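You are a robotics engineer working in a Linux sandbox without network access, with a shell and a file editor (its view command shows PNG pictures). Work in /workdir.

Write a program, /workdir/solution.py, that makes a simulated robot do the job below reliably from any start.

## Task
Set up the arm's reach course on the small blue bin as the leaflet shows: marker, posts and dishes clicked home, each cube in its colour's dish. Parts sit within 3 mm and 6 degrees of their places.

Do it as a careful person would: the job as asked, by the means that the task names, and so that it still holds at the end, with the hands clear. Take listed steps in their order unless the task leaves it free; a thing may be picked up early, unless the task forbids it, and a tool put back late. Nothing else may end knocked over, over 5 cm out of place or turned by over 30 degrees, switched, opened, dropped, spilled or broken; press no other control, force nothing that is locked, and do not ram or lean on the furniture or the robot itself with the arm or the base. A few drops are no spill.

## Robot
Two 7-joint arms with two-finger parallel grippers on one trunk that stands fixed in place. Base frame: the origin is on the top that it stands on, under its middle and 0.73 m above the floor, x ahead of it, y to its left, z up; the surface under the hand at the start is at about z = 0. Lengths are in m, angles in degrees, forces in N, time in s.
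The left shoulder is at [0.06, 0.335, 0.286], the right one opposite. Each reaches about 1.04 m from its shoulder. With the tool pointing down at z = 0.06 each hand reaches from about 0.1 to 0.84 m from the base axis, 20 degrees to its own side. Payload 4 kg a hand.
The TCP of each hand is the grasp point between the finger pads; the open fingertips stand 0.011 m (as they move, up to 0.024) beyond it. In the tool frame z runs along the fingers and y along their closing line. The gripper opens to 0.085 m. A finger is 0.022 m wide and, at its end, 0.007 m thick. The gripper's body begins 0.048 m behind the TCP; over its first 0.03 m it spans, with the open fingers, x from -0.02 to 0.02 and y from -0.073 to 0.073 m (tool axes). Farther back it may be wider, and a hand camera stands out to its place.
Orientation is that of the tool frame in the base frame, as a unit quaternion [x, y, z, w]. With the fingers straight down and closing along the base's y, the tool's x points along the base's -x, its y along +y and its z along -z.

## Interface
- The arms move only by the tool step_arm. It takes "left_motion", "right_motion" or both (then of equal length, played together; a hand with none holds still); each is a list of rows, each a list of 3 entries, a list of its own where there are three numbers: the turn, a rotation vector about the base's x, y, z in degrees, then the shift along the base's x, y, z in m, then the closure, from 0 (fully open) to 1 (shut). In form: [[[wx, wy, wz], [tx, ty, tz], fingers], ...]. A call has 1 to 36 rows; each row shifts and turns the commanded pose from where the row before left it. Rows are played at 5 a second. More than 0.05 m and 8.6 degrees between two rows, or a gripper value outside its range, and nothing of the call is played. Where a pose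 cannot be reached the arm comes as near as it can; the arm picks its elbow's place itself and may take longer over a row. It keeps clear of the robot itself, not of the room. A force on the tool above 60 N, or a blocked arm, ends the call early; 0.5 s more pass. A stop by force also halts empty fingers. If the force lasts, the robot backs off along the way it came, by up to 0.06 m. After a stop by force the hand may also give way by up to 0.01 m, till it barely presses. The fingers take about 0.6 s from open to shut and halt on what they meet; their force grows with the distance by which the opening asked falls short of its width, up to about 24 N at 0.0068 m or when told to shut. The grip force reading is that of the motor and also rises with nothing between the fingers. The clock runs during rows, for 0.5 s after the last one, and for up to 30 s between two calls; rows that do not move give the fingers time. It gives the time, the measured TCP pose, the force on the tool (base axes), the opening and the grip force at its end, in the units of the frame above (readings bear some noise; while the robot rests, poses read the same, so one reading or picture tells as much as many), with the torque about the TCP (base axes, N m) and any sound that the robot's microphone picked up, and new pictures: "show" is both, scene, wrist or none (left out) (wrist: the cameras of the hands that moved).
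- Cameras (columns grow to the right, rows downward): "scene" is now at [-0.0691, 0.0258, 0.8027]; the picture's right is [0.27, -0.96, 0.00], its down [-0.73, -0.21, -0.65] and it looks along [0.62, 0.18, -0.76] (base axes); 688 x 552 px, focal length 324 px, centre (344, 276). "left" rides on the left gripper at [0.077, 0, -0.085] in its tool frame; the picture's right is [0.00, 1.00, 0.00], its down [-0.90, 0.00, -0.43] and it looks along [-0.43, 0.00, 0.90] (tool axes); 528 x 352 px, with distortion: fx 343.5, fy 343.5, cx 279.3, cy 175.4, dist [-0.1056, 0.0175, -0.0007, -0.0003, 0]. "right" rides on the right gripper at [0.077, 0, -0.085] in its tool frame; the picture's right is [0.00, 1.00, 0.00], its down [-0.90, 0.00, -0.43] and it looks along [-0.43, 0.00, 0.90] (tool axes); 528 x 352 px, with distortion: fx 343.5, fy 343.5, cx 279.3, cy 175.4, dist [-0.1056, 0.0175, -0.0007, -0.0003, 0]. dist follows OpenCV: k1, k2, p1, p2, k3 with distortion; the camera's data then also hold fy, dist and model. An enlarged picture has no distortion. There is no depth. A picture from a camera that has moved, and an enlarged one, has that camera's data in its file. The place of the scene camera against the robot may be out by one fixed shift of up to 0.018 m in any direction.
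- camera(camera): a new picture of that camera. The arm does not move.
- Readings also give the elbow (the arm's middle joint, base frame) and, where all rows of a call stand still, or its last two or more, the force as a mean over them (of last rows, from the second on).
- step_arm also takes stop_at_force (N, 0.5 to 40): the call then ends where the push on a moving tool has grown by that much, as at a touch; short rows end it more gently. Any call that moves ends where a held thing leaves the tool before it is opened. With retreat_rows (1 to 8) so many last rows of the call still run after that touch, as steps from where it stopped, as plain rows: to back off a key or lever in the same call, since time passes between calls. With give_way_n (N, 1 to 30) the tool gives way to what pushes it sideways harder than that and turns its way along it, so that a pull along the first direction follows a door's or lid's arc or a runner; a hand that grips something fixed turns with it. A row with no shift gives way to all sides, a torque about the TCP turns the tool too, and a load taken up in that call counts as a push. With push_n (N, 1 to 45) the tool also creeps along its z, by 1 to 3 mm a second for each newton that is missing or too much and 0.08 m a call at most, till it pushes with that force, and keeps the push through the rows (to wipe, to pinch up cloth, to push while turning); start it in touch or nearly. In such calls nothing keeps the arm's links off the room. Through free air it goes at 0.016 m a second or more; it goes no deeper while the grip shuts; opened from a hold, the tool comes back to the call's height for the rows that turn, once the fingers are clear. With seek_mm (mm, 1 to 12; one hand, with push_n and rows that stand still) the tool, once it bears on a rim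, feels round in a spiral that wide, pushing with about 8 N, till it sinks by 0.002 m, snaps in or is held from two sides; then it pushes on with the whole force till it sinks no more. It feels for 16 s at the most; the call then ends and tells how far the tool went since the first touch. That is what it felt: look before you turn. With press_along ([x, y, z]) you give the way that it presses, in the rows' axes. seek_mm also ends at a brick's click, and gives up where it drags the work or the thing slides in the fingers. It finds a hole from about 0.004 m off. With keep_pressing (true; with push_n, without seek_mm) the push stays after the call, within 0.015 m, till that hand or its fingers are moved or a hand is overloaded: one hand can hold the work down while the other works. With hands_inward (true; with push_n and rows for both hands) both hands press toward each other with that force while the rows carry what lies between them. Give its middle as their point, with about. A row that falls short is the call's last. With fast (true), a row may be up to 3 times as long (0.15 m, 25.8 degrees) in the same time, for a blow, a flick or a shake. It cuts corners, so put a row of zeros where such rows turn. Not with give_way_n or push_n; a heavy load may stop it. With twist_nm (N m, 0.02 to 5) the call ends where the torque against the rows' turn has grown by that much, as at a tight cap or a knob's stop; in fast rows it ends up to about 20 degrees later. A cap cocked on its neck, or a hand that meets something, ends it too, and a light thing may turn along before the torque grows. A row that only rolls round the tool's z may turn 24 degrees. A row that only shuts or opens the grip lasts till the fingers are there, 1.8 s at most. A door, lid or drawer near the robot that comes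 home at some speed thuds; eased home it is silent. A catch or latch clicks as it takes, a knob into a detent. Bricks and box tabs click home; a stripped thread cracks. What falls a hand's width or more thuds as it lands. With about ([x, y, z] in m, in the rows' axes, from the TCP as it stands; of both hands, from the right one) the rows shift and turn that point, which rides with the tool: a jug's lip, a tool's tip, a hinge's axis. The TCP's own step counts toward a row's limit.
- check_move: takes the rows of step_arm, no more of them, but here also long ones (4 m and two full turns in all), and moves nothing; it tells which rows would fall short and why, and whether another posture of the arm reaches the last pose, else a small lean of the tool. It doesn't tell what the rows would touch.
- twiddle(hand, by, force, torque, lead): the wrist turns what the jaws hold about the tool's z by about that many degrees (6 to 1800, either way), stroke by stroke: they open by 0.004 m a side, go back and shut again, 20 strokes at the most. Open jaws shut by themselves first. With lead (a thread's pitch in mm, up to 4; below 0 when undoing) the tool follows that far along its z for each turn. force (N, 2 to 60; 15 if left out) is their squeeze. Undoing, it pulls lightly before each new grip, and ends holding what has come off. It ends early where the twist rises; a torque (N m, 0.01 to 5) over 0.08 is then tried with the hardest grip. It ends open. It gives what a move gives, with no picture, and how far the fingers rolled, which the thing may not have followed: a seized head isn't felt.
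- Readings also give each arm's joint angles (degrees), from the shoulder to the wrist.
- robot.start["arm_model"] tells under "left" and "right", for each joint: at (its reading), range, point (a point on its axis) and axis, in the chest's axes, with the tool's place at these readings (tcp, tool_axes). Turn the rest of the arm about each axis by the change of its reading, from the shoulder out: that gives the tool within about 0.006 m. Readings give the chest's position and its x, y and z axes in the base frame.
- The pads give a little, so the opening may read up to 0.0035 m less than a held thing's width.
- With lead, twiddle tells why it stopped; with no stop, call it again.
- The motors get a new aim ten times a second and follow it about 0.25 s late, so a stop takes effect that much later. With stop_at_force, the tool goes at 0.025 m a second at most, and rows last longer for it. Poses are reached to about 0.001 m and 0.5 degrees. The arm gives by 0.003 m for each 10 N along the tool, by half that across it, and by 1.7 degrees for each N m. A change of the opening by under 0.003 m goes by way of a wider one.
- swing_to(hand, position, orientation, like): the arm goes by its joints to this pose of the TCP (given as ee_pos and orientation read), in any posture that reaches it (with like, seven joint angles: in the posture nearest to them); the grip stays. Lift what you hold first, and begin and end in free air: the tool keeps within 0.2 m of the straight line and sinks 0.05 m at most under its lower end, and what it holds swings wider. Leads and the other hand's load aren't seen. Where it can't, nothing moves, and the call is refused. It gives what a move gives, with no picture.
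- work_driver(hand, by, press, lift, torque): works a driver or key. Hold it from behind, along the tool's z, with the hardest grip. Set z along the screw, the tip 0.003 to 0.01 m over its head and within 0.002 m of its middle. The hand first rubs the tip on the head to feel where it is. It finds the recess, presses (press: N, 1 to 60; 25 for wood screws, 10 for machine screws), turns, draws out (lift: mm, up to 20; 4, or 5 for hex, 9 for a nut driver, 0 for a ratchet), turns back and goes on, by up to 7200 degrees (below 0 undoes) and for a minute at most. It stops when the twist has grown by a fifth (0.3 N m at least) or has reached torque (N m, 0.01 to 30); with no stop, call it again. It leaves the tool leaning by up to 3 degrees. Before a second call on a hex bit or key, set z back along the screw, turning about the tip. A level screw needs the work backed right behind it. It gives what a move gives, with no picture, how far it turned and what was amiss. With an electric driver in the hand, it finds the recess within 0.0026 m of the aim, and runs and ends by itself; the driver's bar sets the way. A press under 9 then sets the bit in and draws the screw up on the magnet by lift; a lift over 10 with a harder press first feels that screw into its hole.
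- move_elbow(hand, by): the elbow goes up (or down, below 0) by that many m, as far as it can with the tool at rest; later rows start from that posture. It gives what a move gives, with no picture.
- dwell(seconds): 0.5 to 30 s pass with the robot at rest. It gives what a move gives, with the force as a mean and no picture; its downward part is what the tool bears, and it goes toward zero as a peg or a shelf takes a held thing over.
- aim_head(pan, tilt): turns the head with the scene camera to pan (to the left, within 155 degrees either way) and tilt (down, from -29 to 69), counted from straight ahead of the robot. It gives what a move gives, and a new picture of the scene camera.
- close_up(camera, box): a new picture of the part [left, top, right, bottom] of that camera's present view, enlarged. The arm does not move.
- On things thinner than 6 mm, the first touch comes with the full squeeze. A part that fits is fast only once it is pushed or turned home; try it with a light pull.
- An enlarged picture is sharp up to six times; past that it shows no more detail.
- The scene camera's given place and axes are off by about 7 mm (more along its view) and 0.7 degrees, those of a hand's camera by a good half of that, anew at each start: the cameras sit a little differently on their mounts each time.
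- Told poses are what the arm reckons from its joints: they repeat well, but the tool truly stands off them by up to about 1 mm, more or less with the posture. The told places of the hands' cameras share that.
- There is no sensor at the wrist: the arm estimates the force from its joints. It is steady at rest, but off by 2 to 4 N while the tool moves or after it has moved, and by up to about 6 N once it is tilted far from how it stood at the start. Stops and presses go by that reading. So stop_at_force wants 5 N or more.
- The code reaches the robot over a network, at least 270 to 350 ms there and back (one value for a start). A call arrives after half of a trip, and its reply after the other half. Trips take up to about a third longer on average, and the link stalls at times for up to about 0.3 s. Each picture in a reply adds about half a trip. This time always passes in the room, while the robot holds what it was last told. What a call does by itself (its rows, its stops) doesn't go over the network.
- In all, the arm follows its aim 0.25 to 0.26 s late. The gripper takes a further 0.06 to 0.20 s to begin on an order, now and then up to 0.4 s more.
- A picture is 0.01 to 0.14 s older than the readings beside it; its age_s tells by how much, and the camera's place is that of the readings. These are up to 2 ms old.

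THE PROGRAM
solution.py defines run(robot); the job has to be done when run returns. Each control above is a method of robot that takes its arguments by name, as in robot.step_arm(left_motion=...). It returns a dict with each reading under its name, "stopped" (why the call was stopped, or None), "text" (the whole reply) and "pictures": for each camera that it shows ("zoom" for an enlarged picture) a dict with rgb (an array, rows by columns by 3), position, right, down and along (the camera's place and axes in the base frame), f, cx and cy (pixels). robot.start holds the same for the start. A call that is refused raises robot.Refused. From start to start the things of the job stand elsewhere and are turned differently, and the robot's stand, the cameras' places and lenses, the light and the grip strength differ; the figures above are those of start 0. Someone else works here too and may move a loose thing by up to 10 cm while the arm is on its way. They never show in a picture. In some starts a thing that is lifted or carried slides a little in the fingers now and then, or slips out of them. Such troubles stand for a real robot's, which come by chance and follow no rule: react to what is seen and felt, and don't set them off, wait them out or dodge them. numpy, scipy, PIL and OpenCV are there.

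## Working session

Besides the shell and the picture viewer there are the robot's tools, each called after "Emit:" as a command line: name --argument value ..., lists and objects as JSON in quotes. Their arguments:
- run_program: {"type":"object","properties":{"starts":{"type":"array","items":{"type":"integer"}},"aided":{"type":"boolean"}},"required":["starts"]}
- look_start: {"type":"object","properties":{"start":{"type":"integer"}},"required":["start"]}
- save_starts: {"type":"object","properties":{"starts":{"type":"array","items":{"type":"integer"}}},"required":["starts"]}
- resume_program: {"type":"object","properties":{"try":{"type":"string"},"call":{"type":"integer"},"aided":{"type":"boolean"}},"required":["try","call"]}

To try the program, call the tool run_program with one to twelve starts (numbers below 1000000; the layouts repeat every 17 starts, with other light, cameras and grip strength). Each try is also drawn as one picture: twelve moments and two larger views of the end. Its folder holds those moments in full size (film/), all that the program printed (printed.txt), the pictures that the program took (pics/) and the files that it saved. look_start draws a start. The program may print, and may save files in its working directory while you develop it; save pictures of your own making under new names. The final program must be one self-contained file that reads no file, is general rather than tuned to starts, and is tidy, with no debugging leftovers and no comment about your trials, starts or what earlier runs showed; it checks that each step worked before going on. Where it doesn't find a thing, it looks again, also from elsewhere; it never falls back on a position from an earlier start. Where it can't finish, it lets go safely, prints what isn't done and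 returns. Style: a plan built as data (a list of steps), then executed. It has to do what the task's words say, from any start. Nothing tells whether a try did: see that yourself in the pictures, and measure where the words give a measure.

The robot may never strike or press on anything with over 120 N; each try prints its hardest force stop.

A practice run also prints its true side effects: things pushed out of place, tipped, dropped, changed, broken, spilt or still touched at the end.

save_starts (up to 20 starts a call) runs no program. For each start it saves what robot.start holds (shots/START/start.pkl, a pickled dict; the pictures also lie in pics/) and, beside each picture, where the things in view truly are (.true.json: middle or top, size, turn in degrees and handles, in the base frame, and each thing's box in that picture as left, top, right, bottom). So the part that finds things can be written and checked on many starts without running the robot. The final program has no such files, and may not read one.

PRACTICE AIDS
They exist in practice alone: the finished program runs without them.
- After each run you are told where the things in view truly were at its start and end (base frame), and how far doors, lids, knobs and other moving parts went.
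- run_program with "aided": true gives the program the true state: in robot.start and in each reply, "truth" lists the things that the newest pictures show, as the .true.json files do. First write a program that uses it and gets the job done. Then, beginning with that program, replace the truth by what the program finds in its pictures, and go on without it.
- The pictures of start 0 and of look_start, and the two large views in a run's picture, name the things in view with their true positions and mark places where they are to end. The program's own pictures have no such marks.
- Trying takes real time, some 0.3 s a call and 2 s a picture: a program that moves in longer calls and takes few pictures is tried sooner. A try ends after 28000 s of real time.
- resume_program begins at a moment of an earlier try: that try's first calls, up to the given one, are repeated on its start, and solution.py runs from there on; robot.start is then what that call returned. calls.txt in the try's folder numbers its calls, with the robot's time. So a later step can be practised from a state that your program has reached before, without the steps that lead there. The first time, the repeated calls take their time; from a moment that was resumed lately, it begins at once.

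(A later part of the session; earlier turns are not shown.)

```bash
cd /workdir && cat src/50_job.py
```

```text
# ---------------------------------------------------------------- the job

class Job:
    """Carries out the steps of the plan."""

    def __init__(self, robot):
        self.world = World(build_kit())
        self.hands = Hands(robot, self.world)
        self.grip_look = 0.0

    # Getting to know the table

    def find_bin(self):
        """Finds the plate with the head camera, parking the arms where they are in the way."""
        hands = self.hands
        aims = [None] + [(pan, tilt) for tilt in (50, 66) for pan in (15, 55, -25, -65)]
        for parked, tries in ((hands.arms[1], aims[:1]), (hands.arms[0], aims)):
            hands.select(parked)
            hands.park()
            for aim in tries:
                reply = hands.call("aim_head", pan=aim[0], tilt=aim[1]) if aim else hands.call("camera", camera="scene")
                self.world.plate = self.plate_in_scene(View(reply["pictures"]["scene"]))
                if self.world.plate is not None:
                    hands.select(hands.arms[0])
                    return
        raise Setback("the peg plate was not found")

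    def plate_in_scene(self, view):
        blue = blur(np.float32(view.likeness(BLUE, 1)), 0.08 * view.focal)
        for pixel in peaks(blue, 0.15 * view.focal, 0.08, 4):
            near = view.on_level(pixel, PLATE_TOP)
            half = np.minimum(np.array([0.30, 0.24]) * view.scale(near), view.size / 2)
            middle = np.clip(pixel, half, view.size - half)
            if np.hypot(*near[:2]) < 1.2:
                box = [int(edge) for edge in (*middle - half, *middle + half)]
                zoom = self.hands.call("close_up", camera="scene", box=box)["pictures"]["zoom"]
                plate = find_plate(View(zoom, cast=view.cast), near)
                if plate is not None:
                    return plate
        return None

    def find_leaflet(self):
        """Finds the leaflet's stand, the one tall thing near the bin. Till then the hand stays above its height."""
        world = self.world
        self.use(min(self.hands.arms, key=lambda arm: np.linalg.norm(arm.shoulder - world.plate[:3, 3])), False)
        spread = np.array([[x, y, 0] for x in (-0.2, -0.1, 0, 0.1, 0.2) for y in (-0.08, 0, 0.08)])
        best_pose, best_score = None, 1.2
        for tried, bearing in enumerate(np.radians([0, 25, -25, 90, -90, 180])):
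            if best_score > 2 or (best_pose is not None and tried >= 3):
                break
            frame = world.plate @ make_pose(turn("z", bearing)) @ make_pose(place=(0, 0.38, -0.02))
            view = self.hands.look_at(frame[:3, 3], 0.48, to_world(frame, spread))
            pose, score = (None, 0) if view is None else find_leaflet(view)
            if score > best_score:
                best_pose, best_score = pose, score
        world.leaflet, world.stay_high = best_pose, False

    def use(self, arm, calibrated=True):
        """Changes to an arm. Its camera is measured against the plate's holes before its first work."""
        if arm is not self.hands.arm:
            self.hands.park()
            self.hands.select(arm)
        if calibrated and arm.mount is None:
            self.calibrate()

    def calibrate(self):
        sightings, tools = [], []
        for distance in (0.36, 0.27, 0.22, 0.30, 0.24, 0.28, 0.33):
            view = self.view_plate(distance, tools)
            tools.append(self.hands.tool)
            holes, pixels = match_holes(view, self.world.plate)
            if len(holes) >= 6:
                sightings.append((view, holes, pixels))
            if len(sightings) >= 4:
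                plate, mount, misfit = adjust(sightings, self.world.plate, np.zeros(6))
                if misfit < 0.6:
                    self.hands.arm.mount = mount
                    self.world.move_plate(plate)
                    return
                sightings.pop(0)
        raise Setback("the hand camera could not be measured against the plate")

    def view_plate(self, distance, earlier=()):
        """Takes a view of the whole plate and finds the plate in it anew."""
        plate = self.world.plate
        points = to_world(plate, np.concatenate([HOLES, [[x, STRIPE_ROW, 0] for x in (-0.05, 0, 0.05)]]) + 0.003 * UP)
        view = self.hands.look_at(plate[:3, 3], distance, points, earlier=earlier)
        if view is None:
            raise Setback("the hand camera cannot be brought over the plate")
        found = find_plate(view, plate[:3, 3]) if distance > 0.3 else None
        if found is not None:
            self.world.move_plate(found)
        return view

    def check_plate(self, view):
        """Brings the plate's pose up to date from the holes in a view. The fewer they are, the less it may change."""
        holes, pixels = match_holes(view, self.world.plate)
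        if len(holes) < 2:
            return False
        plate, _, misfit = adjust([(view, holes, pixels)], self.world.plate)
        change = np.linalg.norm(to_world(plate, holes) - to_world(self.world.plate, holes), axis=1).mean()
        if misfit > 1 or change > 0.002 * len(holes):
            return False
        self.world.move_plate(plate)
        return True

    def find_parts(self):
        world = self.world
        self.use(self.hands.arm)
        self.search([world.holder, *world.parts.values()], world.plate[:3, 3], 0.38, 10)
        corners = [(x * 0.08, y * 0.14, 0) for x in (-1, 1) for y in (-1, 1)]
        world.table_spots += [*to_world(world.plate, corners), *(arm.shoulder for arm in self.hands.arms)]

    def search(self, wanted, centre, spread, views):
        """Looks around a centre, each time where most is still unseen, till the wanted parts are found."""
        world, hands = self.world, self.hands
        cells = table_cells(world) + 0.012 * UP
        weights = np.exp(-(np.linalg.norm((cells - centre)[:, :2], axis=1) / spread) ** 2)
        weights *= gap(world.fixtures(), cells) > 0.005
        if len(wanted) > 1:
            weights *= cells[:, 2] < LID_FLOOR
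        neighbours = ramp(cdist(cells, cells), 0.17, 0.08)
        for _ in range(3 * views):
            if views == 0 or all(part.score > SURE for part in wanted):
                break
            best = (neighbours @ weights).argmax()
            near = np.linalg.norm(cells - cells[best], axis=1) < 0.3
            view = hands.look_at(cells[best], 0.38, cells[near], weights[near])
            weights *= 1 - 0.5 * neighbours[best]
            if view is not None:
                views -= 1
                self.notice(view)
                shown = (view.shows(view.project(cells), 15) & (np.linalg.norm(cells - view.eye, axis=1) < 0.6)
                         & ~hidden(world.fixtures(), cells, view.eye))
                weights[shown] *= 0.04

    def notice(self, view, target=None):
        """Brings the loose parts up to date with a view. Where two claim one spot, the better fit has it."""
        world = self.world
        loose = [part for part in (world.holder, *world.parts.values()) if not part.home]
        for part in loose:
            if part.score > 0 and np.linalg.norm(part.middle - view.eye) < 0.55:
                self.track(view, part, 0.55 if part is target else 0.85)
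            if part.score < (0.9 if target is None else SURE) and not part.seated:
                seen = spot(view, world, part, world.fixtures(without=part))
                if seen.score > max(part.score + 0.03, FOUND):
                    part.pose, part.score = seen.pose, seen.score
        placed = sorted((part for part in world.parts.values() if part.pose is not None),
                        key=lambda part: part.score + part.seated)
        for worse, better in itertools.combinations(placed, 2):
            if worse.pose is not None and not worse.seated and (worse.overlaps(better) or better.overlaps(worse)):
                worse.pose, worse.score = None, 0.0
        world.table_spots += [part.middle for part in placed if part.score > SURE]

    def track(self, view, part, plain):
        """Measures a known part anew. It counts as gone if it isn't there though that share of it is in plain view."""
        obstacles = self.world.things(without=part)
        share = visible_share(view, part, part.pose, obstacles)
        if share < plain - 0.15:
            return
        seen = seated_fit(view, self.world, part, obstacles) if part.seated else follow(view, part, obstacles)
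        if seen.score > FOLLOWED:
            part.pose, part.score = seen.pose, max(part.score, seen.score * seen.alone, FOLLOWED)
        elif share > plain:
            part.lose(part.pose, still_in_the_way=part.score > SURE)

    def locate(self, part):
        """Looks for a part whose pose isn't known: first where it was last, then farther around."""
        if part.score == 0 and part.last_place is not None:
            self.search([part], part.last_place, 0.15, 3)
        for arm in sorted(self.hands.arms, key=lambda arm: arm is not self.hands.arm):
            if part.score == 0:
                self.use(arm)
                self.search([part], self.world.plate[:3, 3], 0.45, 10)
        if part.score == 0:
            part.ruled_out.clear()
            raise Setback(f"the {part.name} was not found")

    # Putting a part in its place

    def install(self, part):
        """Puts a part in its place. If it ends off the middle of its tolerance, it is gripped again and set right."""
        if part.home:
            return
        if part.base is not None and not part.base.home:
            raise Setback(f"the {part.base.name} is not in its place")
        for allowed in (0.6 * TOLERANCE, 0.8 * TOLERANCE, TOLERANCE):
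            self.take(part)
            self.seat(part)
            if self.check(part, self.hands.look(), allowed):
                return
        raise Setback(f"the {part.name} is not home")

    def take(self, part):
        """Gets the part into a grip that fits its place, setting it down on the way where that is needed."""
        for _ in range(4):
            move = self.fetch(part)
            if move.place is None:
                return
            self.set_down(part, move.place)
        raise Setback(f"the {part.name} could not be taken so that it fits")

    def choose_move(self, part):
        """The best way to take the part. It has a place only where the part first has to be set down elsewhere."""
        world = self.world
        move = direct_move(self.picks(part, part.pose, SQUARE_STYLES), world, part)
        if move is not None:
            return move._replace(place=None)
        styles = [style for style in SQUARE_STYLES + SKEW_STYLES if part.kind == "cube" or style.twist == 0]
        moves = side_moves(self.picks(part, part.pose, styles), world, part)
        moves = [move for move in moves[:30] if can_carry(move, world, part)]
        for move in moves[:12]:
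            if direct_move(self.picks(part, move.place @ move.grip, SQUARE_STYLES[:1]), world, part) is not None:
                return move
        if not moves:
            if part.score < SURE:
                part.ruled_out.append(part.middle)
            for other in [other for other in world.parts.values() if other.pose is not None and not other.seated]:
                if other is part or other.score < 0.85:
                    other.lose(other.pose)
            raise Setback(f"the {part.name} cannot be reached")
        return moves[0]

    def picks(self, part, pose, styles):
        """The ways to take a part with either arm; changing arms counts against a way."""
        picks = []
        for arm in self.hands.arms:
            extra = 0 if arm is self.hands.arm else 1.5 if arm.mount is not None else 2.5
            self.hands.mind(arm, parked=arm is not self.hands.arm)
            picks += [pick._replace(cost=pick.cost + extra) for style in styles
                      for pick in pick_options(arm, self.world, part, pose, self.hands.joints(arm), style)]
        self.hands.mind(self.hands.arm)
        return sorted(picks, key=lambda pick: pick.cost)

    def fetch(self, part):
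        """Grips the part, looking at it on the way since it may have been moved."""
        hands, world = self.hands, self.world
        for _ in range(5):
            self.locate(part)
            move = self.choose_move(part)
            self.use(move.arm)
            hands.set_opening(part.width + move.spare)
            hands.travel(approach(move.pick)[-1])
            move = self.aim(part, move, 0.015)
            if move is None:
                continue
            hands.reach(approach(move.pick)[2], touch=8)
            move = self.aim(part, move, 0.006)
            if move is None:
                hands.glide(shifted(hands.tool, -BACK * hands.tool[:3, 2]))
                continue
            hands.reach(move.pick, touch=8)
            hands.set_opening(0)
            if not -0.005 < hands.opening - part.width < (0.004 if move.place is None else 0.014):
                part.lose(part.pose, still_in_the_way=True)
                raise Setback(f"the fingers missed the {part.name}")
            hands.held, hands.grip = part, np.linalg.inv(hands.tool) @ move.pick @ move.grip
            hands.grip[1, 3] = move.grip[1, 3]
            if move.place is None:
                self.note_grip(part)
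            return move
        raise Setback(f"the {part.name} was not where it had been seen")

    def aim(self, part, move, limit):
        """Looks at the part and corrects the move; None if the part is off by more than limit or hemmed in."""
        before = part.pose
        self.notice(self.hands.look(), part)
        if part.score == 0:
            part.ruled_out.append(to_world(before, part.shape.middle))
            return None
        change = part.pose @ np.linalg.inv(before)
        pick = change @ move.pick
        if np.linalg.norm(pick[:3, 3] - move.pick[:3, 3]) > limit or np.trace(change[:3, :3]) < 2.9:
            return None
        cost = serving_costs(move.arm, self.world, part, pick[None], move.grip[None], move.spare, 0.0015)[0][0]
        return move._replace(pick=pick) if cost < np.inf else None

    def note_grip(self, part):
        """Notes how the part looks in the fingers. They hold it in the middle, which trims the camera's mount."""
        hands = self.hands
        offset, score = held_fit(hands.look(), part, hands.tool @ hands.grip, (0.0008,))
        self.grip_look = offset[2]
        if score > SURE and part.kind in ("marker", "dish") and not part.seated:
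            hands.arm.mount[0] -= 0.7 * offset[1]

    def check_grip(self, part, view):
        """Measures how far the part has slid down in the fingers since they took it."""
        hands = self.hands
        if hands.opening < part.width - 0.004:
            raise Setback(f"the {part.name} has slid to its thin end")
        expected = hands.tool @ hands.grip @ make_pose(place=self.grip_look * UP)
        offset, score = held_fit(view, part, expected, (0.0008, 0.004, 0.009))
        if score > FOUND and offset[2] < -0.001:
            hands.grip = hands.grip @ make_pose(place=offset[2] * UP)

    def set_down(self, part, place):
        """Carries the held part to a pose on the table and leaves it there."""
        hands = self.hands
        hands.withdraw()
        hands.travel(approach(place)[-1])
        if not hands.glide(approach(place)[2], shifted(place, 0.008 * UP), touch=6):
            hands.push(shifted(place, -0.002 * UP), 5)
        hands.grip = np.linalg.inv(hands.tool) @ place @ hands.grip
        self.release(part)

    def release(self, part):
        hands = self.hands
        part.pose, part.score, hands.held = hands.tool @ hands.grip, FOLLOWED, None
        hands.set_opening(max(part.width, hands.opening) + LET_GO)
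        hands.withdraw()

    def seat(self, part):
        """Takes the held part to its place, puts it in, moves it to the middle of its play and lets go."""
        hands = self.hands
        if not part.seated:
            hands.withdraw()
            (self.lay_in if part.kind == "cube" else self.click_in)(part, self.line_up(part))
        place = self.tool_for(part, self.world.goal(part), hands.tool)
        if np.hypot(*(place - hands.tool)[:2, 3]) > 0.001:
            hands.glide(shifted(place, (hands.tool - place)[2, 3] * UP), touch=8, pace=0.002)
            self.press(part, hands.tool)
        self.release(part)

    def tool_for(self, part, pose, like):
        """The tool pose nearest to like that has the held part at a pose."""
        tools = spun(part, pose) @ np.linalg.inv(self.hands.grip)
        best = tools[np.einsum("nij,ij->n", tools[:, :3, :3], like[:3, :3]).argmax()]
        if isinstance(part.shape, Round):
            spin = yaw_of(like[:3, :3] @ best[:3, :3].T)
            best = pose @ make_pose(turn("z", spin)) @ np.linalg.inv(pose) @ best
        return best

    def line_up(self, part):
        """Brings the held part just over its place. Gives the tool's pose for the part at home."""
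        hands, world = self.hands, self.world
        for _ in range(3):
            held = Move(0, hands.arm, hands.tool, hands.grip, LET_GO, None)
            moves = place_options(held, world, part, spun(part, world.landing(part)))
            if not moves:
                break
            hands.travel(approach(moves[0].place)[-1])
            view = hands.look()
            if not self.check_plate(view):
                self.check_plate(self.view_plate(0.36))
                continue
            place = self.realign(part, moves[0].place, view)
            if place is None:
                continue
            hands.reach(approach(place)[2], shifted(place, (part.entry + 0.010) * UP), touch=8)
            view = hands.look()
            self.check_plate(view)
            place = self.realign(part, place, view)
            if place is not None:
                hands.glide(shifted(place, (part.entry + 0.003) * UP), touch=8)
                return place
            hands.withdraw()
        raise Setback(f"the {part.name} cannot be lined up with its place")

    def realign(self, part, place, view):
        """Corrects the place by a view of the held part and of what is to carry it; None if it is out of reach."""
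        hands, world = self.hands, self.world
        self.check_grip(part, view)
        if part.base is not None:
            self.measure(part.base, view, Obstacle(part.shape, hands.tool @ hands.grip, 0, False))
        corrected = self.tool_for(part, world.landing(part), place)
        cost = serving_costs(hands.arm, world, part, corrected[None], hands.grip[None], LET_GO, 0.0015)[0][0]
        return corrected if cost < np.inf and np.hypot(*(corrected - place)[:2, 3]) < 0.02 else None

    def press(self, part, place):
        """Pushes the held part down on its place: a cube till it touches, the others hard enough to click."""
        force, overtravel = (5, 0.004) if part.kind == "cube" else (17, 0.022)
        self.hands.push(shifted(place, -overtravel * UP), force)

    def click_in(self, part, place):
        """Presses the part home, and feels for the seat if it doesn't click at once."""
        hands = self.hands
        self.press(part, place)
        for force in (24, 30):
            if not part.seated:
                hands.step(hands.still(8), push_n=force, seek_mm=4, press_along=[0, 0, -1])
                self.check_plate(hands.look())
        if not part.seated:
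            raise Setback(f"the {part.name} does not click in")

    def lay_in(self, part, place):
        """Lowers a cube into its dish. Where it meets the rim, it is tried a little to each side."""
        hands = self.hands
        across = place[:3, 1]
        for ahead, aside in ((0, 0), (2, 0), (-2, 0), (0, 2), (0, -2), (4, 0), (-4, 0)):
            nudged = shifted(place, 0.001 * (ahead * np.cross(across, UP) + aside * across))
            if ahead or aside:
                hands.glide(shifted(hands.tool, 0.003 * UP), shifted(nudged, ((hands.tool - place)[2, 3] + 0.003) * UP))
            self.press(part, nudged)
            self.check_grip(part, hands.look())
            part.seated = (hands.tool @ hands.grip - self.world.landing(part))[2, 3] < 0.4 * part.entry
            if part.seated:
                hands.grip = np.linalg.inv(nudged) @ place @ hands.grip
                return
        raise Setback(f"the {part.name} does not go into its dish")

    def measure(self, part, view, *covers):
        """Measures a part at its place; tells whether the view shows it there."""
        obstacles = self.world.things(without=part) + list(covers)
        if visible_share(view, part, self.world.landing(part), obstacles) < 0.4:
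            return False
        seen = seated_fit(view, self.world, part, obstacles)
        if seen.score < (SURE if part.kind == "cube" else FOUND):
            return False
        part.pose, part.score = seen.pose, seen.score
        return True

    def sits(self, part, view, allowed=TOLERANCE):
        return (part.seated and self.measure(part, view)
                and (np.array(self.world.offset(part)) < (allowed, TURN_TOLERANCE)).all())

    def check(self, part, view=None, allowed=TOLERANCE):
        """Looks whether the part sits in its place: in the view given, and if need be from other sides."""
        hands, tools = self.hands, []
        part.score = 0.0
        while len(tools) < (3 if part.score == 0 else 2):
            if view is None:
                middle = to_world(self.world.goal(part), part.shape.middle)
                view = hands.look_at(middle, 0.22, (middle + 0.02 * UP)[None], earlier=tools)
            tools.append(hands.tool)
            if view is not None:
                self.check_plate(view)
                if self.sits(part, view, allowed):
                    part.home = True
                    return True
            view = None
        part.home = False
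        if part.score == 0:
            part.lose(part.pose, still_in_the_way=True)
        return False

    def recover(self):
        """After a setback: sets down what is held, opens the fingers and gets clear."""
        hands, part = self.hands, self.hands.held
        if part is not None and part.seated:
            self.release(part)
        elif part is not None:
            hands.withdraw()
            part.pose = hands.tool @ hands.grip
            moves = side_moves([Move(0, hands.arm, hands.tool, hands.grip, LET_GO, None)], self.world, part)
            if moves:
                self.set_down(part, moves[0].place)
        elif hands.tool[2, 3] < 0.25:
            hands.set_opening(hands.opening + LET_GO)
            hands.withdraw()

    # Finishing

    def inspect(self):
        """Looks over the course. A part that isn't seen in its place gets a closer look, and so does its base."""
        world = self.world
        placed = [part for part in world.parts.values() if part.home]
        view = self.view_plate(0.31)
        self.check_plate(view)
        for part in placed:
            if not any(other.base is part for other in placed) and not self.sits(part, view):
                while part is not None and not self.check(part) and not part.seated:
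                    part = part.base

    def park(self):
        self.hands.park()


Step = namedtuple("Step", "title action arguments tries essential")


def build_plan(parts):
    plan = [Step("find the bin", Job.find_bin, (), 2, True),
            Step("find the leaflet's stand", Job.find_leaflet, (), 2, True),
            Step("find the parts", Job.find_parts, (), 2, True)]
    building = [Step(f"put in the {part.name}", Job.install, (part,), 5, False) for part in parts.values()]
    mending = [step._replace(tries=2) for step in building]
    return (plan + building + [Step("inspect the course", Job.inspect, (), 2, False)] + mending
            + [Step("take the hand away", Job.park, (), 2, False)])


def execute(job, step):
    """Carries out a step, recovering after each setback. Tells whether it worked."""
    for _ in range(step.tries):
        try:
            step.action(job, *step.arguments)
            return True
        except (Setback, job.hands.robot.Refused) as trouble:
            print(f"{step.title}: {trouble}")
        try:
            job.recover()
        except (Setback, job.hands.robot.Refused) as trouble:
            print(f"getting clear: {trouble}")
    return False


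def run(robot):
    job = Job(robot)
    for step in build_plan(job.world.parts):
        if not execute(job, step) and step.essential:
            break
    missing = [part.name for part in job.world.parts.values() if not part.home]
    print("Not done: " + ", ".join(missing) if missing else "The course is set up.")
```

```bash
cd /workdir && cat src/20_see.py
```

```text
# ---------------------------------------------------------------- seeing

def sample(image, pixels):
    """The image's values at pixel places of any shape."""
    flat = np.float32(pixels).reshape(-1, 2)
    padded = np.resize(flat, (-(-len(flat) // 1024), 1024, 2))
    values = cv2.remap(image, padded, None, cv2.INTER_LINEAR, borderMode=cv2.BORDER_REPLICATE)
    return values.reshape((-1,) + image.shape[2:])[:len(flat)].reshape(pixels.shape[:-1] + image.shape[2:])


def blur(image, sigma):
    """Gaussian blur; a wide one is done at a smaller size."""
    if sigma < 8:
        return cv2.GaussianBlur(image, (0, 0), sigma)
    small = cv2.resize(image, None, fx=3 / sigma, fy=3 / sigma, interpolation=cv2.INTER_AREA)
    return cv2.resize(cv2.GaussianBlur(small, (0, 0), 3), image.shape[1::-1], interpolation=cv2.INTER_LINEAR)


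def peaks(image, apart, least, most):
    """The (column, row) of the highest local maxima, the highest first."""
    size = int(apart) * 2 + 1
    rows, columns = np.nonzero((image >= cv2.dilate(image, np.ones((size, size)))) & (image > least))
    found = []
    for k in np.argsort(-image[rows, columns])[:50 * most]:
        if all(np.hypot(columns[k] - column, rows[k] - row) > apart for column, row in found):
            found.append((columns[k], rows[k]))
    return np.array(found[:most], int).reshape(-1, 2)


def grey_balance(rgb):
    """The colour cast, from the nearly grey pixels."""
    pixels = rgb[::3, ::3].reshape(-1, 3) + 4.0
    top = pixels.max(1)
    grey = pixels[(pixels.min(1) > 0.72 * top) & (top > 55) & (top < 245)]
    return np.median(grey / grey.mean(1, keepdims=True), 0) if len(grey) > 200 else np.ones(3)


class View:
    """A picture and its camera. Mount is the camera's true offset (shift, turn) from its told pose."""

    def __init__(self, picture, mount=np.zeros(6), cast=None):
        self.cast = grey_balance(picture["rgb"]) if cast is None else cast
        self.rgb = np.float32((picture["rgb"] + 4.0) / self.cast)
        self.size = np.array(self.rgb.shape[1::-1])
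        self.focal = picture["f"]
        self.centre = np.array([picture["cx"], picture["cy"]])
        self.lens = np.array(picture.get("dist", np.zeros(5)), float)
        self.told = make_pose(np.stack([picture[k] for k in ("right", "down", "along")], 1), picture["position"])
        self.hsv = cv2.cvtColor(blur(self.rgb, 0.7), cv2.COLOR_RGB2HSV)
        self.free = np.ones(self.rgb.shape[:2], np.float32)
        self.set_mount(mount)

    def set_mount(self, mount):
        self.camera = self.told @ make_pose(Rotation.from_rotvec(mount[3:]).as_matrix(), mount[:3])
        self.eye = self.camera[:3, 3]

    def project(self, points):
        x, y, depth = np.moveaxis(to_local(self.camera, points), -1, 0)
        depth = np.maximum(depth, 1e-3)
        x, y = x / depth, y / depth
        k1, k2, p1, p2 = self.lens[:4]
        square = np.minimum(x * x + y * y, 2.5)
        radial = 1 + square * (k1 + k2 * square)
        return np.stack([x * radial + 2 * p1 * x * y + p2 * (square + 2 * x * x),
                         y * radial + 2 * p2 * x * y + p1 * (square + 2 * y * y)], -1) * self.focal + self.centre

    def on_level(self, pixels, height):
        """Where the pixels' rays meet a level plane."""
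        flat = (np.reshape(pixels, (-1, 1, 2)) - self.centre) / self.focal
        flat = cv2.undistortPoints(flat, np.eye(3), self.lens)[:, 0]
        rays = np.column_stack([flat, np.ones(len(flat))]) @ self.camera[:3, :3].T
        points = self.eye + rays * ((height - self.eye[2]) / np.minimum(rays[:, 2], -1e-3))[:, None]
        return points.reshape(np.shape(pixels)[:-1] + (3,))

    def cover(self, points):
        """Marks the pixels as blocked that lie within the hull of the points."""
        cv2.fillConvexPoly(self.free, cv2.convexHull(np.int32(self.project(points).round())), 0)

    def shows(self, pixels, border=2):
        return ((pixels >= border) & (pixels <= self.size - 1 - border)).all(-1) & (sample(self.free, pixels) > 0.5)

    def scale(self, point):
        """Pixels for each m at a point."""
        return self.focal / max(to_local(self.camera, point)[2], 0.05)

    def likeness(self, colour, scale):
        """How much each pixel looks like the colour, from 0 to 1. White is what outshines its surroundings."""
        hue, saturation, value = np.moveaxis(self.hsv, -1, 0)
        if colour is WHITE:
            shrink = min(1.0, 400 / scale)
            small = cv2.resize(np.uint8(np.minimum(value, 255)), None, fx=shrink, fy=shrink, interpolation=cv2.INTER_AREA)
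            around = cv2.resize(cv2.medianBlur(small, int(0.04 * scale * shrink) * 2 + 1), value.shape[::-1]) + 1.0
            white = np.float32(ramp(value / around, 1.03, 1.25) * ramp(saturation, 0.24, 0.13))
            disc = cv2.getStructuringElement(cv2.MORPH_ELLIPSE, (int(0.0045 * scale) * 2 + 1,) * 2)
            return cv2.morphologyEx(white, cv2.MORPH_CLOSE, disc)
        off = (hue - colour.hue + 180) % 360 - 180
        return (ramp(np.abs(off), 1.5 * colour.tolerance, 0.6 * colour.tolerance) * ramp(value, 14, 26)
                * ramp(saturation, colour.faint, colour.full) * ramp(saturation, colour.strong + 0.1, colour.strong))


def find_rings(view, around, half):
    """The middles of the plate's ringed holes within half (x, y) of a level pose, as pixels of the view."""
    step = max(0.0003, 0.6 / view.scale(around[:3, 3]))
    x, y = np.meshgrid(*(np.arange(-h, h, step) for h in half))
    pixels = view.project(to_world(around, np.stack([x, y, 0 * x], -1)))
    flat = sample(np.ascontiguousarray(view.rgb.min(2)), pixels)
    reach = int(0.0105 / step)
    radius = np.hypot(*np.mgrid[-reach:reach + 1, -reach:reach + 1]) * step
    ring = np.float32(ramp(radius, 0.0050, 0.0060) - 0.7 * ramp(radius, 0.0075, 0.0085))
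    match = cv2.matchTemplate(flat, ring, cv2.TM_CCOEFF_NORMED)
    whole = cv2.erode(np.uint8(view.shows(pixels)), np.uint8(radius < 0.009))[reach:-reach, reach:-reach]
    found = []
    for column, row in peaks(match * whole, 0.015 / step, 0.68, 25):
        patch = match[max(row - 1, 0):row + 2, max(column - 1, 0):column + 2]
        if patch.shape == (3, 3):
            fine = [(line[0] - line[2]) / min(2 * (line[0] - 2 * line[1] + line[2]), -1e-9)
                    for line in (patch[1], patch[:, 1])]
            found.append([*((np.array([column, row]) + np.clip(fine, -1, 1) + reach) * step - half), 0])
    return view.project(to_world(around, np.reshape(found, (-1, 3))))


def find_plate(view, near):
    """The plate's pose from its holes and its stripe, or None."""
    pixels = find_rings(view, level_pose(*near[:2], PLATE_TOP, 0), np.array([0.24, 0.24]))
    if len(pixels) < 7:
        return None
    rings = view.on_level(pixels, PLATE_TOP)
    yellow = view.likeness(PLASTIC["yellow"], 1)
    stripe = np.array([[x, STRIPE_ROW, 0] for x in np.linspace(-0.05, 0.05, 9)])
    best, best_score = None, 0
    for ring, hole in itertools.product(rings[:8], HOLES):
        rotations = turn("z", np.radians(np.arange(0, 360, 2)))
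        poses = make_pose(rotations, ring - rotations @ hole)
        misses = np.linalg.norm(to_world(poses, HOLES)[:, :, None] - rings, axis=-1).min(2)
        holes = ramp(misses, 0.012, 0.002).sum(1)
        striped = sample(yellow, view.project(to_world(poses, stripe))).mean(1)
        scores = np.where((holes > 6) & (striped > 0.25), holes + 3 * striped, 0)
        if scores.max() > best_score:
            best, best_score = poses[scores.argmax()], scores.max()
    return best


def match_holes(view, plate):
    """The holes (plate frame) that the view shows and their pixels, given the plate's pose within 2 cm."""
    pixels = find_rings(view, plate, np.array([0.080, 0.127]))
    if not len(pixels):
        return HOLES[:0], pixels
    rings = to_local(plate, view.on_level(pixels, plate[2, 3]))
    holes = HOLES[cdist(rings, HOLES).argmin(1)]
    offsets = rings - holes
    agree = np.linalg.norm(offsets - np.median(offsets, 0), axis=1) < 0.006
    return holes[agree], pixels[agree]


def adjust(sightings, plate, mount=None):
    """Fits the plate's pose to (view, holes, pixels) sightings; with a mount given, that as well."""
    leeway = (0.0001, 0.01) if mount is None else (0.001, 0.05)

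    def misfit(values):
        pose = level_pose(*values[:4])
        errors = [np.array([values[2] - PLATE_TOP, values[3] - yaw_of(plate)]) / leeway]
        if mount is not None:
            errors.append(values[4:] / np.repeat([0.01, 0.02], 3))
        for view, holes, pixels in sightings:
            if mount is not None:
                view.set_mount(values[4:])
            errors.append((view.project(to_world(pose, holes)) - pixels).ravel() / 0.4)
        return np.concatenate(errors)

    start = np.concatenate([plate[:3, 3], [yaw_of(plate)], [] if mount is None else mount])
    values = least_squares(misfit, start, loss="soft_l1", x_scale=0.001).x
    return level_pose(*values[:4]), values[4:], 0.4 * np.median(np.abs(misfit(values)))


def find_leaflet(view):
    """The leaflet's pose and a score, from its three black drawings of the plate."""
    drawings = [(-0.133, 0.194, -0.21), (0.001, 0.062, -0.21), (0.136, 0.067, 0.0)]
    inner = [(x, y, 0) for x in (-0.018, 0, 0.018) for y in (-0.024, -0.008, 0.012, 0.032)]
    outer = [(x, y, 0) for x in (-0.041, 0.041) for y in (-0.034, -0.012, 0.010, 0.034)]
    dark, bright = (Easel.on_sheet([to_world(level_pose(x, y, 0, lean), spots)[:, :2] for x, y, lean in drawings])
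                    for spots in (inner, outer))
    light = np.log(view.rgb.mean(2))
    smooth = blur(light, 1.5)

    def score(values):
        poses = level_pose(values[:, 0], values[:, 1], 0, values[:, 2])
        total = 0
        for inside, outside in zip(dark, bright):
            pixels = view.project(to_world(poses, np.concatenate([inside, outside])))
            shade = sample(smooth, pixels)
            low, high = shade[:, :len(inside)], shade[:, len(inside):]
            contrast = high.mean(1) - low.mean(1) - high.std(1) - 0.5 * low.std(1)
            total = total + np.tanh(np.maximum(contrast, 0)) * view.shows(pixels).all(1)
        return total * (((view.eye - poses[:, :3, 3]) * poses[:, :3, 1]).sum(1) < 0)

    size = 0.022 * view.focal / 0.5
    yaws = np.radians(np.arange(0, 360, 4))
    guesses = [np.zeros((1, 3))]
    for pixel in peaks(blur(light, 2 * size) - blur(light, 0.6 * size), size, 0.08, 25):
        for middle in dark.mean(1):
            places = view.on_level(pixel, middle[2]) - turn("z", yaws) @ middle
            guesses.append(np.column_stack([places[:, :2], yaws]))
    guesses = np.concatenate(guesses)
    random = np.random.default_rng(0)
    for spread in (0.012, 0.008, 0.005, 0.003, 0.002):
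        kept = guesses[np.argsort(-score(guesses))[:25]]
        guesses = np.concatenate([kept] + [kept + random.normal(0, spread, kept.shape) * (1, 1, 6) for _ in range(60)])
    scores = score(guesses)
    x, y, yaw = guesses[scores.argmax()]
    return level_pose(x, y, 0, yaw), scores.max()


# Score tells how well the shape fits; alone, how fully it shows and how well its colour ends at its outline.
Sighting = namedtuple("Sighting", "pose score alone")
Outline = namedtuple("Outline", "points normals rim")


class Fitter:
    """Fits a part's shape to a view: by its colour's outline first, then by the edges."""

    # Brightness and two colour differences, the latter weighted up since shadows have none.
    CHANNELS = np.float32([[0.33, 0.34, 0.33], [1.2, -1.2, 0], [0.6, 0.6, -1.2]])

    def __init__(self, view, part, near, obstacles=()):
        self.view, self.part, self.obstacles = view, part, obstacles
        self.scale = view.scale(near)
        self.like = np.float32(view.likeness(part.colour, self.scale))
        self.channels = blur(view.rgb @ self.CHANNELS.T, 0.7)
        self.random = np.random.default_rng(0)

    def outline(self, pose):
        """The visible edge points, their normals in the picture, and which lie on the body's rim."""
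        shape, view = self.part.shape, self.view
        eye = to_local(pose, view.eye)
        points, directions, body = shape.edges(eye)
        pixels = view.project(to_world(pose, points))
        along = unit(view.project(to_world(pose, points + 1e-4 * directions)) - pixels)
        normals = along[:, ::-1] * (1, -1)
        normals *= np.where(((pixels - pixels[body].mean(0)) * normals).sum(1) < 0, -1, 1)[:, None]
        beyond = (normals @ pixels[body].T).max(1) - (normals * pixels).sum(1)
        seen = ~hidden([Obstacle(shape, np.eye(4), 0, False)], points, eye, 0.0001) & view.shows(pixels)
        return Outline(points[seen], normals[seen], (body & (beyond < 0.0004 * self.scale))[seen])

    def uncovered(self, pose):
        outline = self.outline(pose)
        if not self.obstacles or not len(outline.points):
            return outline
        clear = ~hidden(self.obstacles, to_world(pose, outline.points), self.view.eye, 0.0015)
        return Outline(*(values[clear] for values in outline))

    def contrast(self, pixels, normals, step):
        ahead, behind = (sample(self.channels, pixels + sign * step * normals) for sign in (1, -1))
        return np.linalg.norm(ahead - behind, axis=-1) / (ahead[..., 0] + behind[..., 0] + 30) * 2

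    def colour_step(self, pixels, outline, step):
        """The mean likeness just inside the body's rim, and just outside it."""
        pixels, normals = pixels[..., outline.rim, :], outline.normals[outline.rim]
        inward = min(step, 0.6 * self.part.shape.radius * self.scale)
        return [sample(self.like, pixels + np.multiply.outer(np.array([0.4, 1.0]) * far, normals).reshape(
            (2,) + (1,) * (pixels.ndim - 2) + normals.shape)).mean((0, -1)) for far in (-inward, step)]

    def fit(self, start, spread, axes=np.eye(3), pivot=None, give_up=0.2):
        """The best pose near start. Spread is how far it may be off: shifts (m), then turns (degrees)."""
        pivot = self.part.shape.middle if pivot is None else pivot
        spread = np.array(spread) * np.repeat([1, np.pi / 180], 3)
        basis = np.diag(spread)[spread > 0]

        def posed(values):
            change = np.atleast_2d(values) @ basis
            rotations = Rotation.from_rotvec(change[:, 3:] @ axes.T).as_matrix() @ start[:3, :3]
            return make_pose(rotations, to_world(start, pivot) + change[:, :3] @ axes.T - rotations @ pivot)

        values, scatter = np.zeros(len(basis)), np.eye(len(basis))
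        for step, edge_weight in ((0.006, 0), (0.004, 0), (0.0025, 0.5), (0.0015, 1), (0.001, 1), (0.0006, 1)):
            outline = (self.outline if step > 0.003 else self.uncovered)(posed(values)[0])
            if outline.rim.sum() < 8:
                return Sighting(start, 0.0, 0.0)
            trials = self.random.multivariate_normal(values, scatter, 70 * len(basis))
            pixels = self.view.project(to_world(posed(trials), outline.points))
            inside, outside = self.colour_step(pixels, outline, max(step, 0.0012) * self.scale + 1)
            scores = inside - outside
            if edge_weight:
                contrast = self.contrast(pixels, outline.normals, max(0.6 * step * self.scale, 1))
                scores = scores + edge_weight * (contrast / (contrast + 0.15)).mean(1)
            if step == 0.004 and scores.max() < give_up:
                return Sighting(start, 0.0, 0.0)
            best = trials[np.argsort(0.003 * (trials ** 2).sum(1) - scores)[:7 * len(basis)]]
            values, scatter = best.mean(0), 1.3 * np.cov(best.T) + 0.08 * scatter

        for reach in (0.0010, 0.0007, 0.0005):
            outline = self.uncovered(posed(values)[0])
            if outline.rim.sum() < 8:
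                return Sighting(start, 0.0, 0.0)
            pixels = self.view.project(to_world(posed(np.vstack([values, values + 1e-3 * np.eye(len(basis))])),
                                                outline.points))
            slopes = ((pixels[1:] - pixels[0]) * outline.normals).sum(-1).T / 1e-3
            offsets, strength = self.nearest_edges(pixels[0], outline.normals, reach * self.scale + 1.5)
            noise = 0.0002 * self.scale + 0.3
            change = np.zeros(len(basis))
            for _ in range(5):
                weights = strength / (1 + ((offsets - slopes @ change) / noise) ** 2) / (2 * noise ** 2)
                change = np.linalg.solve(slopes.T * weights @ slopes + np.eye(len(basis)),
                                         slopes.T * weights @ offsets - values)
            values = values + change
        tolerance = (0.0009 if self.part.kind in ("cube", "holder") else 0.0004) * self.scale + 0.6
        support = np.mean(strength * (np.abs(offsets - slopes @ change) < tolerance))
        pose = posed(values)[0]
        rim, normals = pixels[0][outline.rim], outline.normals[outline.rim]
        middle = self.view.project(to_world(pose, self.part.shape.middle))
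        inside = np.mean([sample(self.like, rim + share * (middle - rim)) for share in (0.2, 0.4, 0.65)], 0)
        outside = np.mean([sample(self.like, rim + (far * self.scale + 1.5) * normals) for far in (0.002, 0.005)], 0)
        ending = ramp(outside / (inside.mean() + 1e-6), 0.7, 0.3).mean()
        share = len(outline.points) / max(len(self.outline(pose).points), 1)
        whole = self.view.shows(self.view.project(to_world(pose, self.part.shape.edges(UP)[0]))).mean()
        return Sighting(pose, support * ramp(inside.mean(), -0.1, 0.7) * ramp(share * whole, 0.2, 0.5),
                        ramp(share * whole, 0.3, 0.75) * ramp(ending, 0.4, 0.85))

    def nearest_edges(self, pixels, normals, reach):
        """For each pixel the offset of the clearest edge along its normal, and how clear that is (0 to 1)."""
        steps = np.linspace(-reach, reach, 21)
        probes = pixels[:, None] + steps[:, None] * normals[:, None]
        ahead, behind = (sample(self.channels, probes + sign * normals[:, None]) for sign in (1, -1))
        profile = np.linalg.norm(ahead - behind, axis=-1)
        before, middle, after = profile[:, :-2], profile[:, 1:-1], profile[:, 2:]
        crest = np.sqrt(middle) * (middle >= before) * (middle >= after) * (1 - 0.5 * (steps[1:-1] / reach) ** 2)
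        pick = np.arange(len(pixels)), crest.argmax(1)
        fine = (before - after)[pick] / np.minimum(2 * (before - 2 * middle + after)[pick], -1e-6)
        contrast = 2 * middle[pick] / ((ahead + behind)[:, 1:-1, 0][pick] + 30)
        offsets = steps[1:-1][pick[1]] + np.clip(fine, -0.5, 0.5) * (steps[1] - steps[0])
        return offsets, ramp(contrast, 0.03, 0.10) * (crest[pick] > 0)


def resting_tilt(part):
    """The tilt of a round part that lies on its side."""
    return np.radians(40 if part.kind == "dish" else 90)


def resting_pose(shape, rotation, spot):
    """The pose of a shape that touches the floor in this orientation, with its middle over a spot on it."""
    height = -((shape.edges(UP)[0] - shape.middle) @ rotation[2]).min()
    return make_pose(rotation, spot + height * UP - rotation @ shape.middle)


def resting_rotations(part, upright):
    if isinstance(part.shape, Block):
        yaws = np.arange(0, 180, 15) if part.kind == "holder" else np.arange(0, 90, 30)
        return list(turn("z", np.radians(yaws))) if upright else []
    if upright:
        return [np.eye(3)]
    lying = turn("z", np.radians(np.arange(0, 360, 45))) @ turn("y", resting_tilt(part))
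    return [*lying] if part.kind == "post" else [*lying, turn("y", np.pi)]


def slide_fit(fitter, pose, across, along, turns):
    """Fits a part that rests on something level: it may only slide and turn on that."""
    symmetric = isinstance(fitter.part.shape, Round) and abs(pose[2, 2]) > 0.99
    return fitter.fit(pose, (across, along, 0, 0, 0, 0 if symmetric else turns), axes=turn("z", yaw_of(pose)))


def spot(view, world, part, obstacles):
    """The best sighting of a loose part anywhere in a view."""
    shape, holder = part.shape, part is world.holder
    fitter = Fitter(view, part, view.on_level(view.size / 2, 0.03), obstacles)
    size = min(shape.radius, 0.02) * fitter.scale
    like = fitter.like * view.free
    pixels = peaks(blur(like, 0.6 * size) - 0.7 * blur(like, 2.0 * size), 1.5 * size, 0.12, 14)
    twins = [other for other in world.parts.values() if other.name.split()[0] == part.name.split()[0]
             and other is not part and (other.home or other.score > 0.8)]
    for twin in twins:
        outline = cv2.convexHull(np.float32(view.project(to_world(twin.pose, twin.shape.edges(UP)[0]))))
        pixels = [pixel for pixel in pixels if cv2.pointPolygonTest(outline, np.float32(pixel), True) < -2]
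    best = Sighting(None, 0.0, 0.0)
    for upright in (True, False):
        groups = []
        for pixel, floor in itertools.product(pixels, (0,) if holder else (0, HOLDER_TOP, LID_FLOOR, PLATE_TOP)):
            sunk = PEG * (part.pegged and upright and floor in (HOLDER_TOP, PLATE_TOP))
            middle = view.on_level(pixel, floor + shape.middle[2] - sunk if upright else floor + shape.radius)
            on_stripe = floor == PLATE_TOP and to_local(world.plate, middle)[1] < STRIPE_ROW + 0.014
            if ((world.floor(middle) == floor or holder) and np.linalg.norm(middle - world.plate[:3, 3]) < 0.6
                    and not (on_stripe and part.name.startswith("yellow")) and not hidden(obstacles, middle, view.eye)
                    and all(np.linalg.norm(middle - place) > 0.03 for place in part.ruled_out)):
                groups.append([resting_pose(shape, rotation, np.append(middle[:2], floor - sunk))
                               for rotation in resting_rotations(part, upright)])
        for start in itertools.chain(*groups[:3]):
            seen = slide_fit(fitter, start, *((0.005, 0.04, 8) if holder else (0.005, 0.005, 20)))
            seen = seen._replace(score=seen.score * seen.alone * (1 if upright else 0.9))
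            best = max(best, seen, key=lambda sighting: sighting.score)
        if best.score > SURE:
            break
    return best


def visible_share(view, part, pose, obstacles):
    corners = to_world(pose, part.shape.edges(UP)[0][::3])
    return (view.shows(view.project(corners)) & ~hidden(obstacles, corners, view.eye, 0.002)).mean()


def follow(view, part, obstacles):
    """A new sighting of a loose part near its known pose."""
    fitter = Fitter(view, part, part.middle, obstacles)
    if part.middle[2] > PLATE_TOP and abs(part.pose[2, 2]) > 0.9:
        return fitter.fit(part.pose, (0.002, 0.002, 0.001, 2, 2, 6 * (part.kind == "cube")))
    return slide_fit(fitter, part.pose, 0.004, 0.004, 6)


def seated_fit(view, world, part, obstacles):
    """A sighting of a part at its place, where it can only be off by the play that its seat leaves."""
    landing = world.landing(part)
    fitter = Fitter(view, part, landing[:3, 3], obstacles)
    play = {"cube": (0.002, 0.002, 0, 0, 0, 4), "dish": (0.0015, 0.0015, 0, 1, 1, 0)}
    return fitter.fit(landing, play.get(part.kind, (0.0003, 0.0003, 0, 2.5, 2.5, 0)), pivot=part.entry * UP)


def held_fit(view, part, pose, slides):
    """How far a held part seems to be off a pose (its own axes) between the fingers and along its axis, and a score."""
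    fitter = Fitter(view, part, to_world(pose, part.shape.middle))
    best = Sighting(pose, -1, 0)
    for slide in slides:
        seen = fitter.fit(pose, (0, 0.0008, slide, 0, 0, 0), axes=pose[:3, :3], give_up=-1)
        if seen.score > best.score + 0.06:
            best = seen
    return to_local(pose, best.pose[:3, 3]), best.score
```

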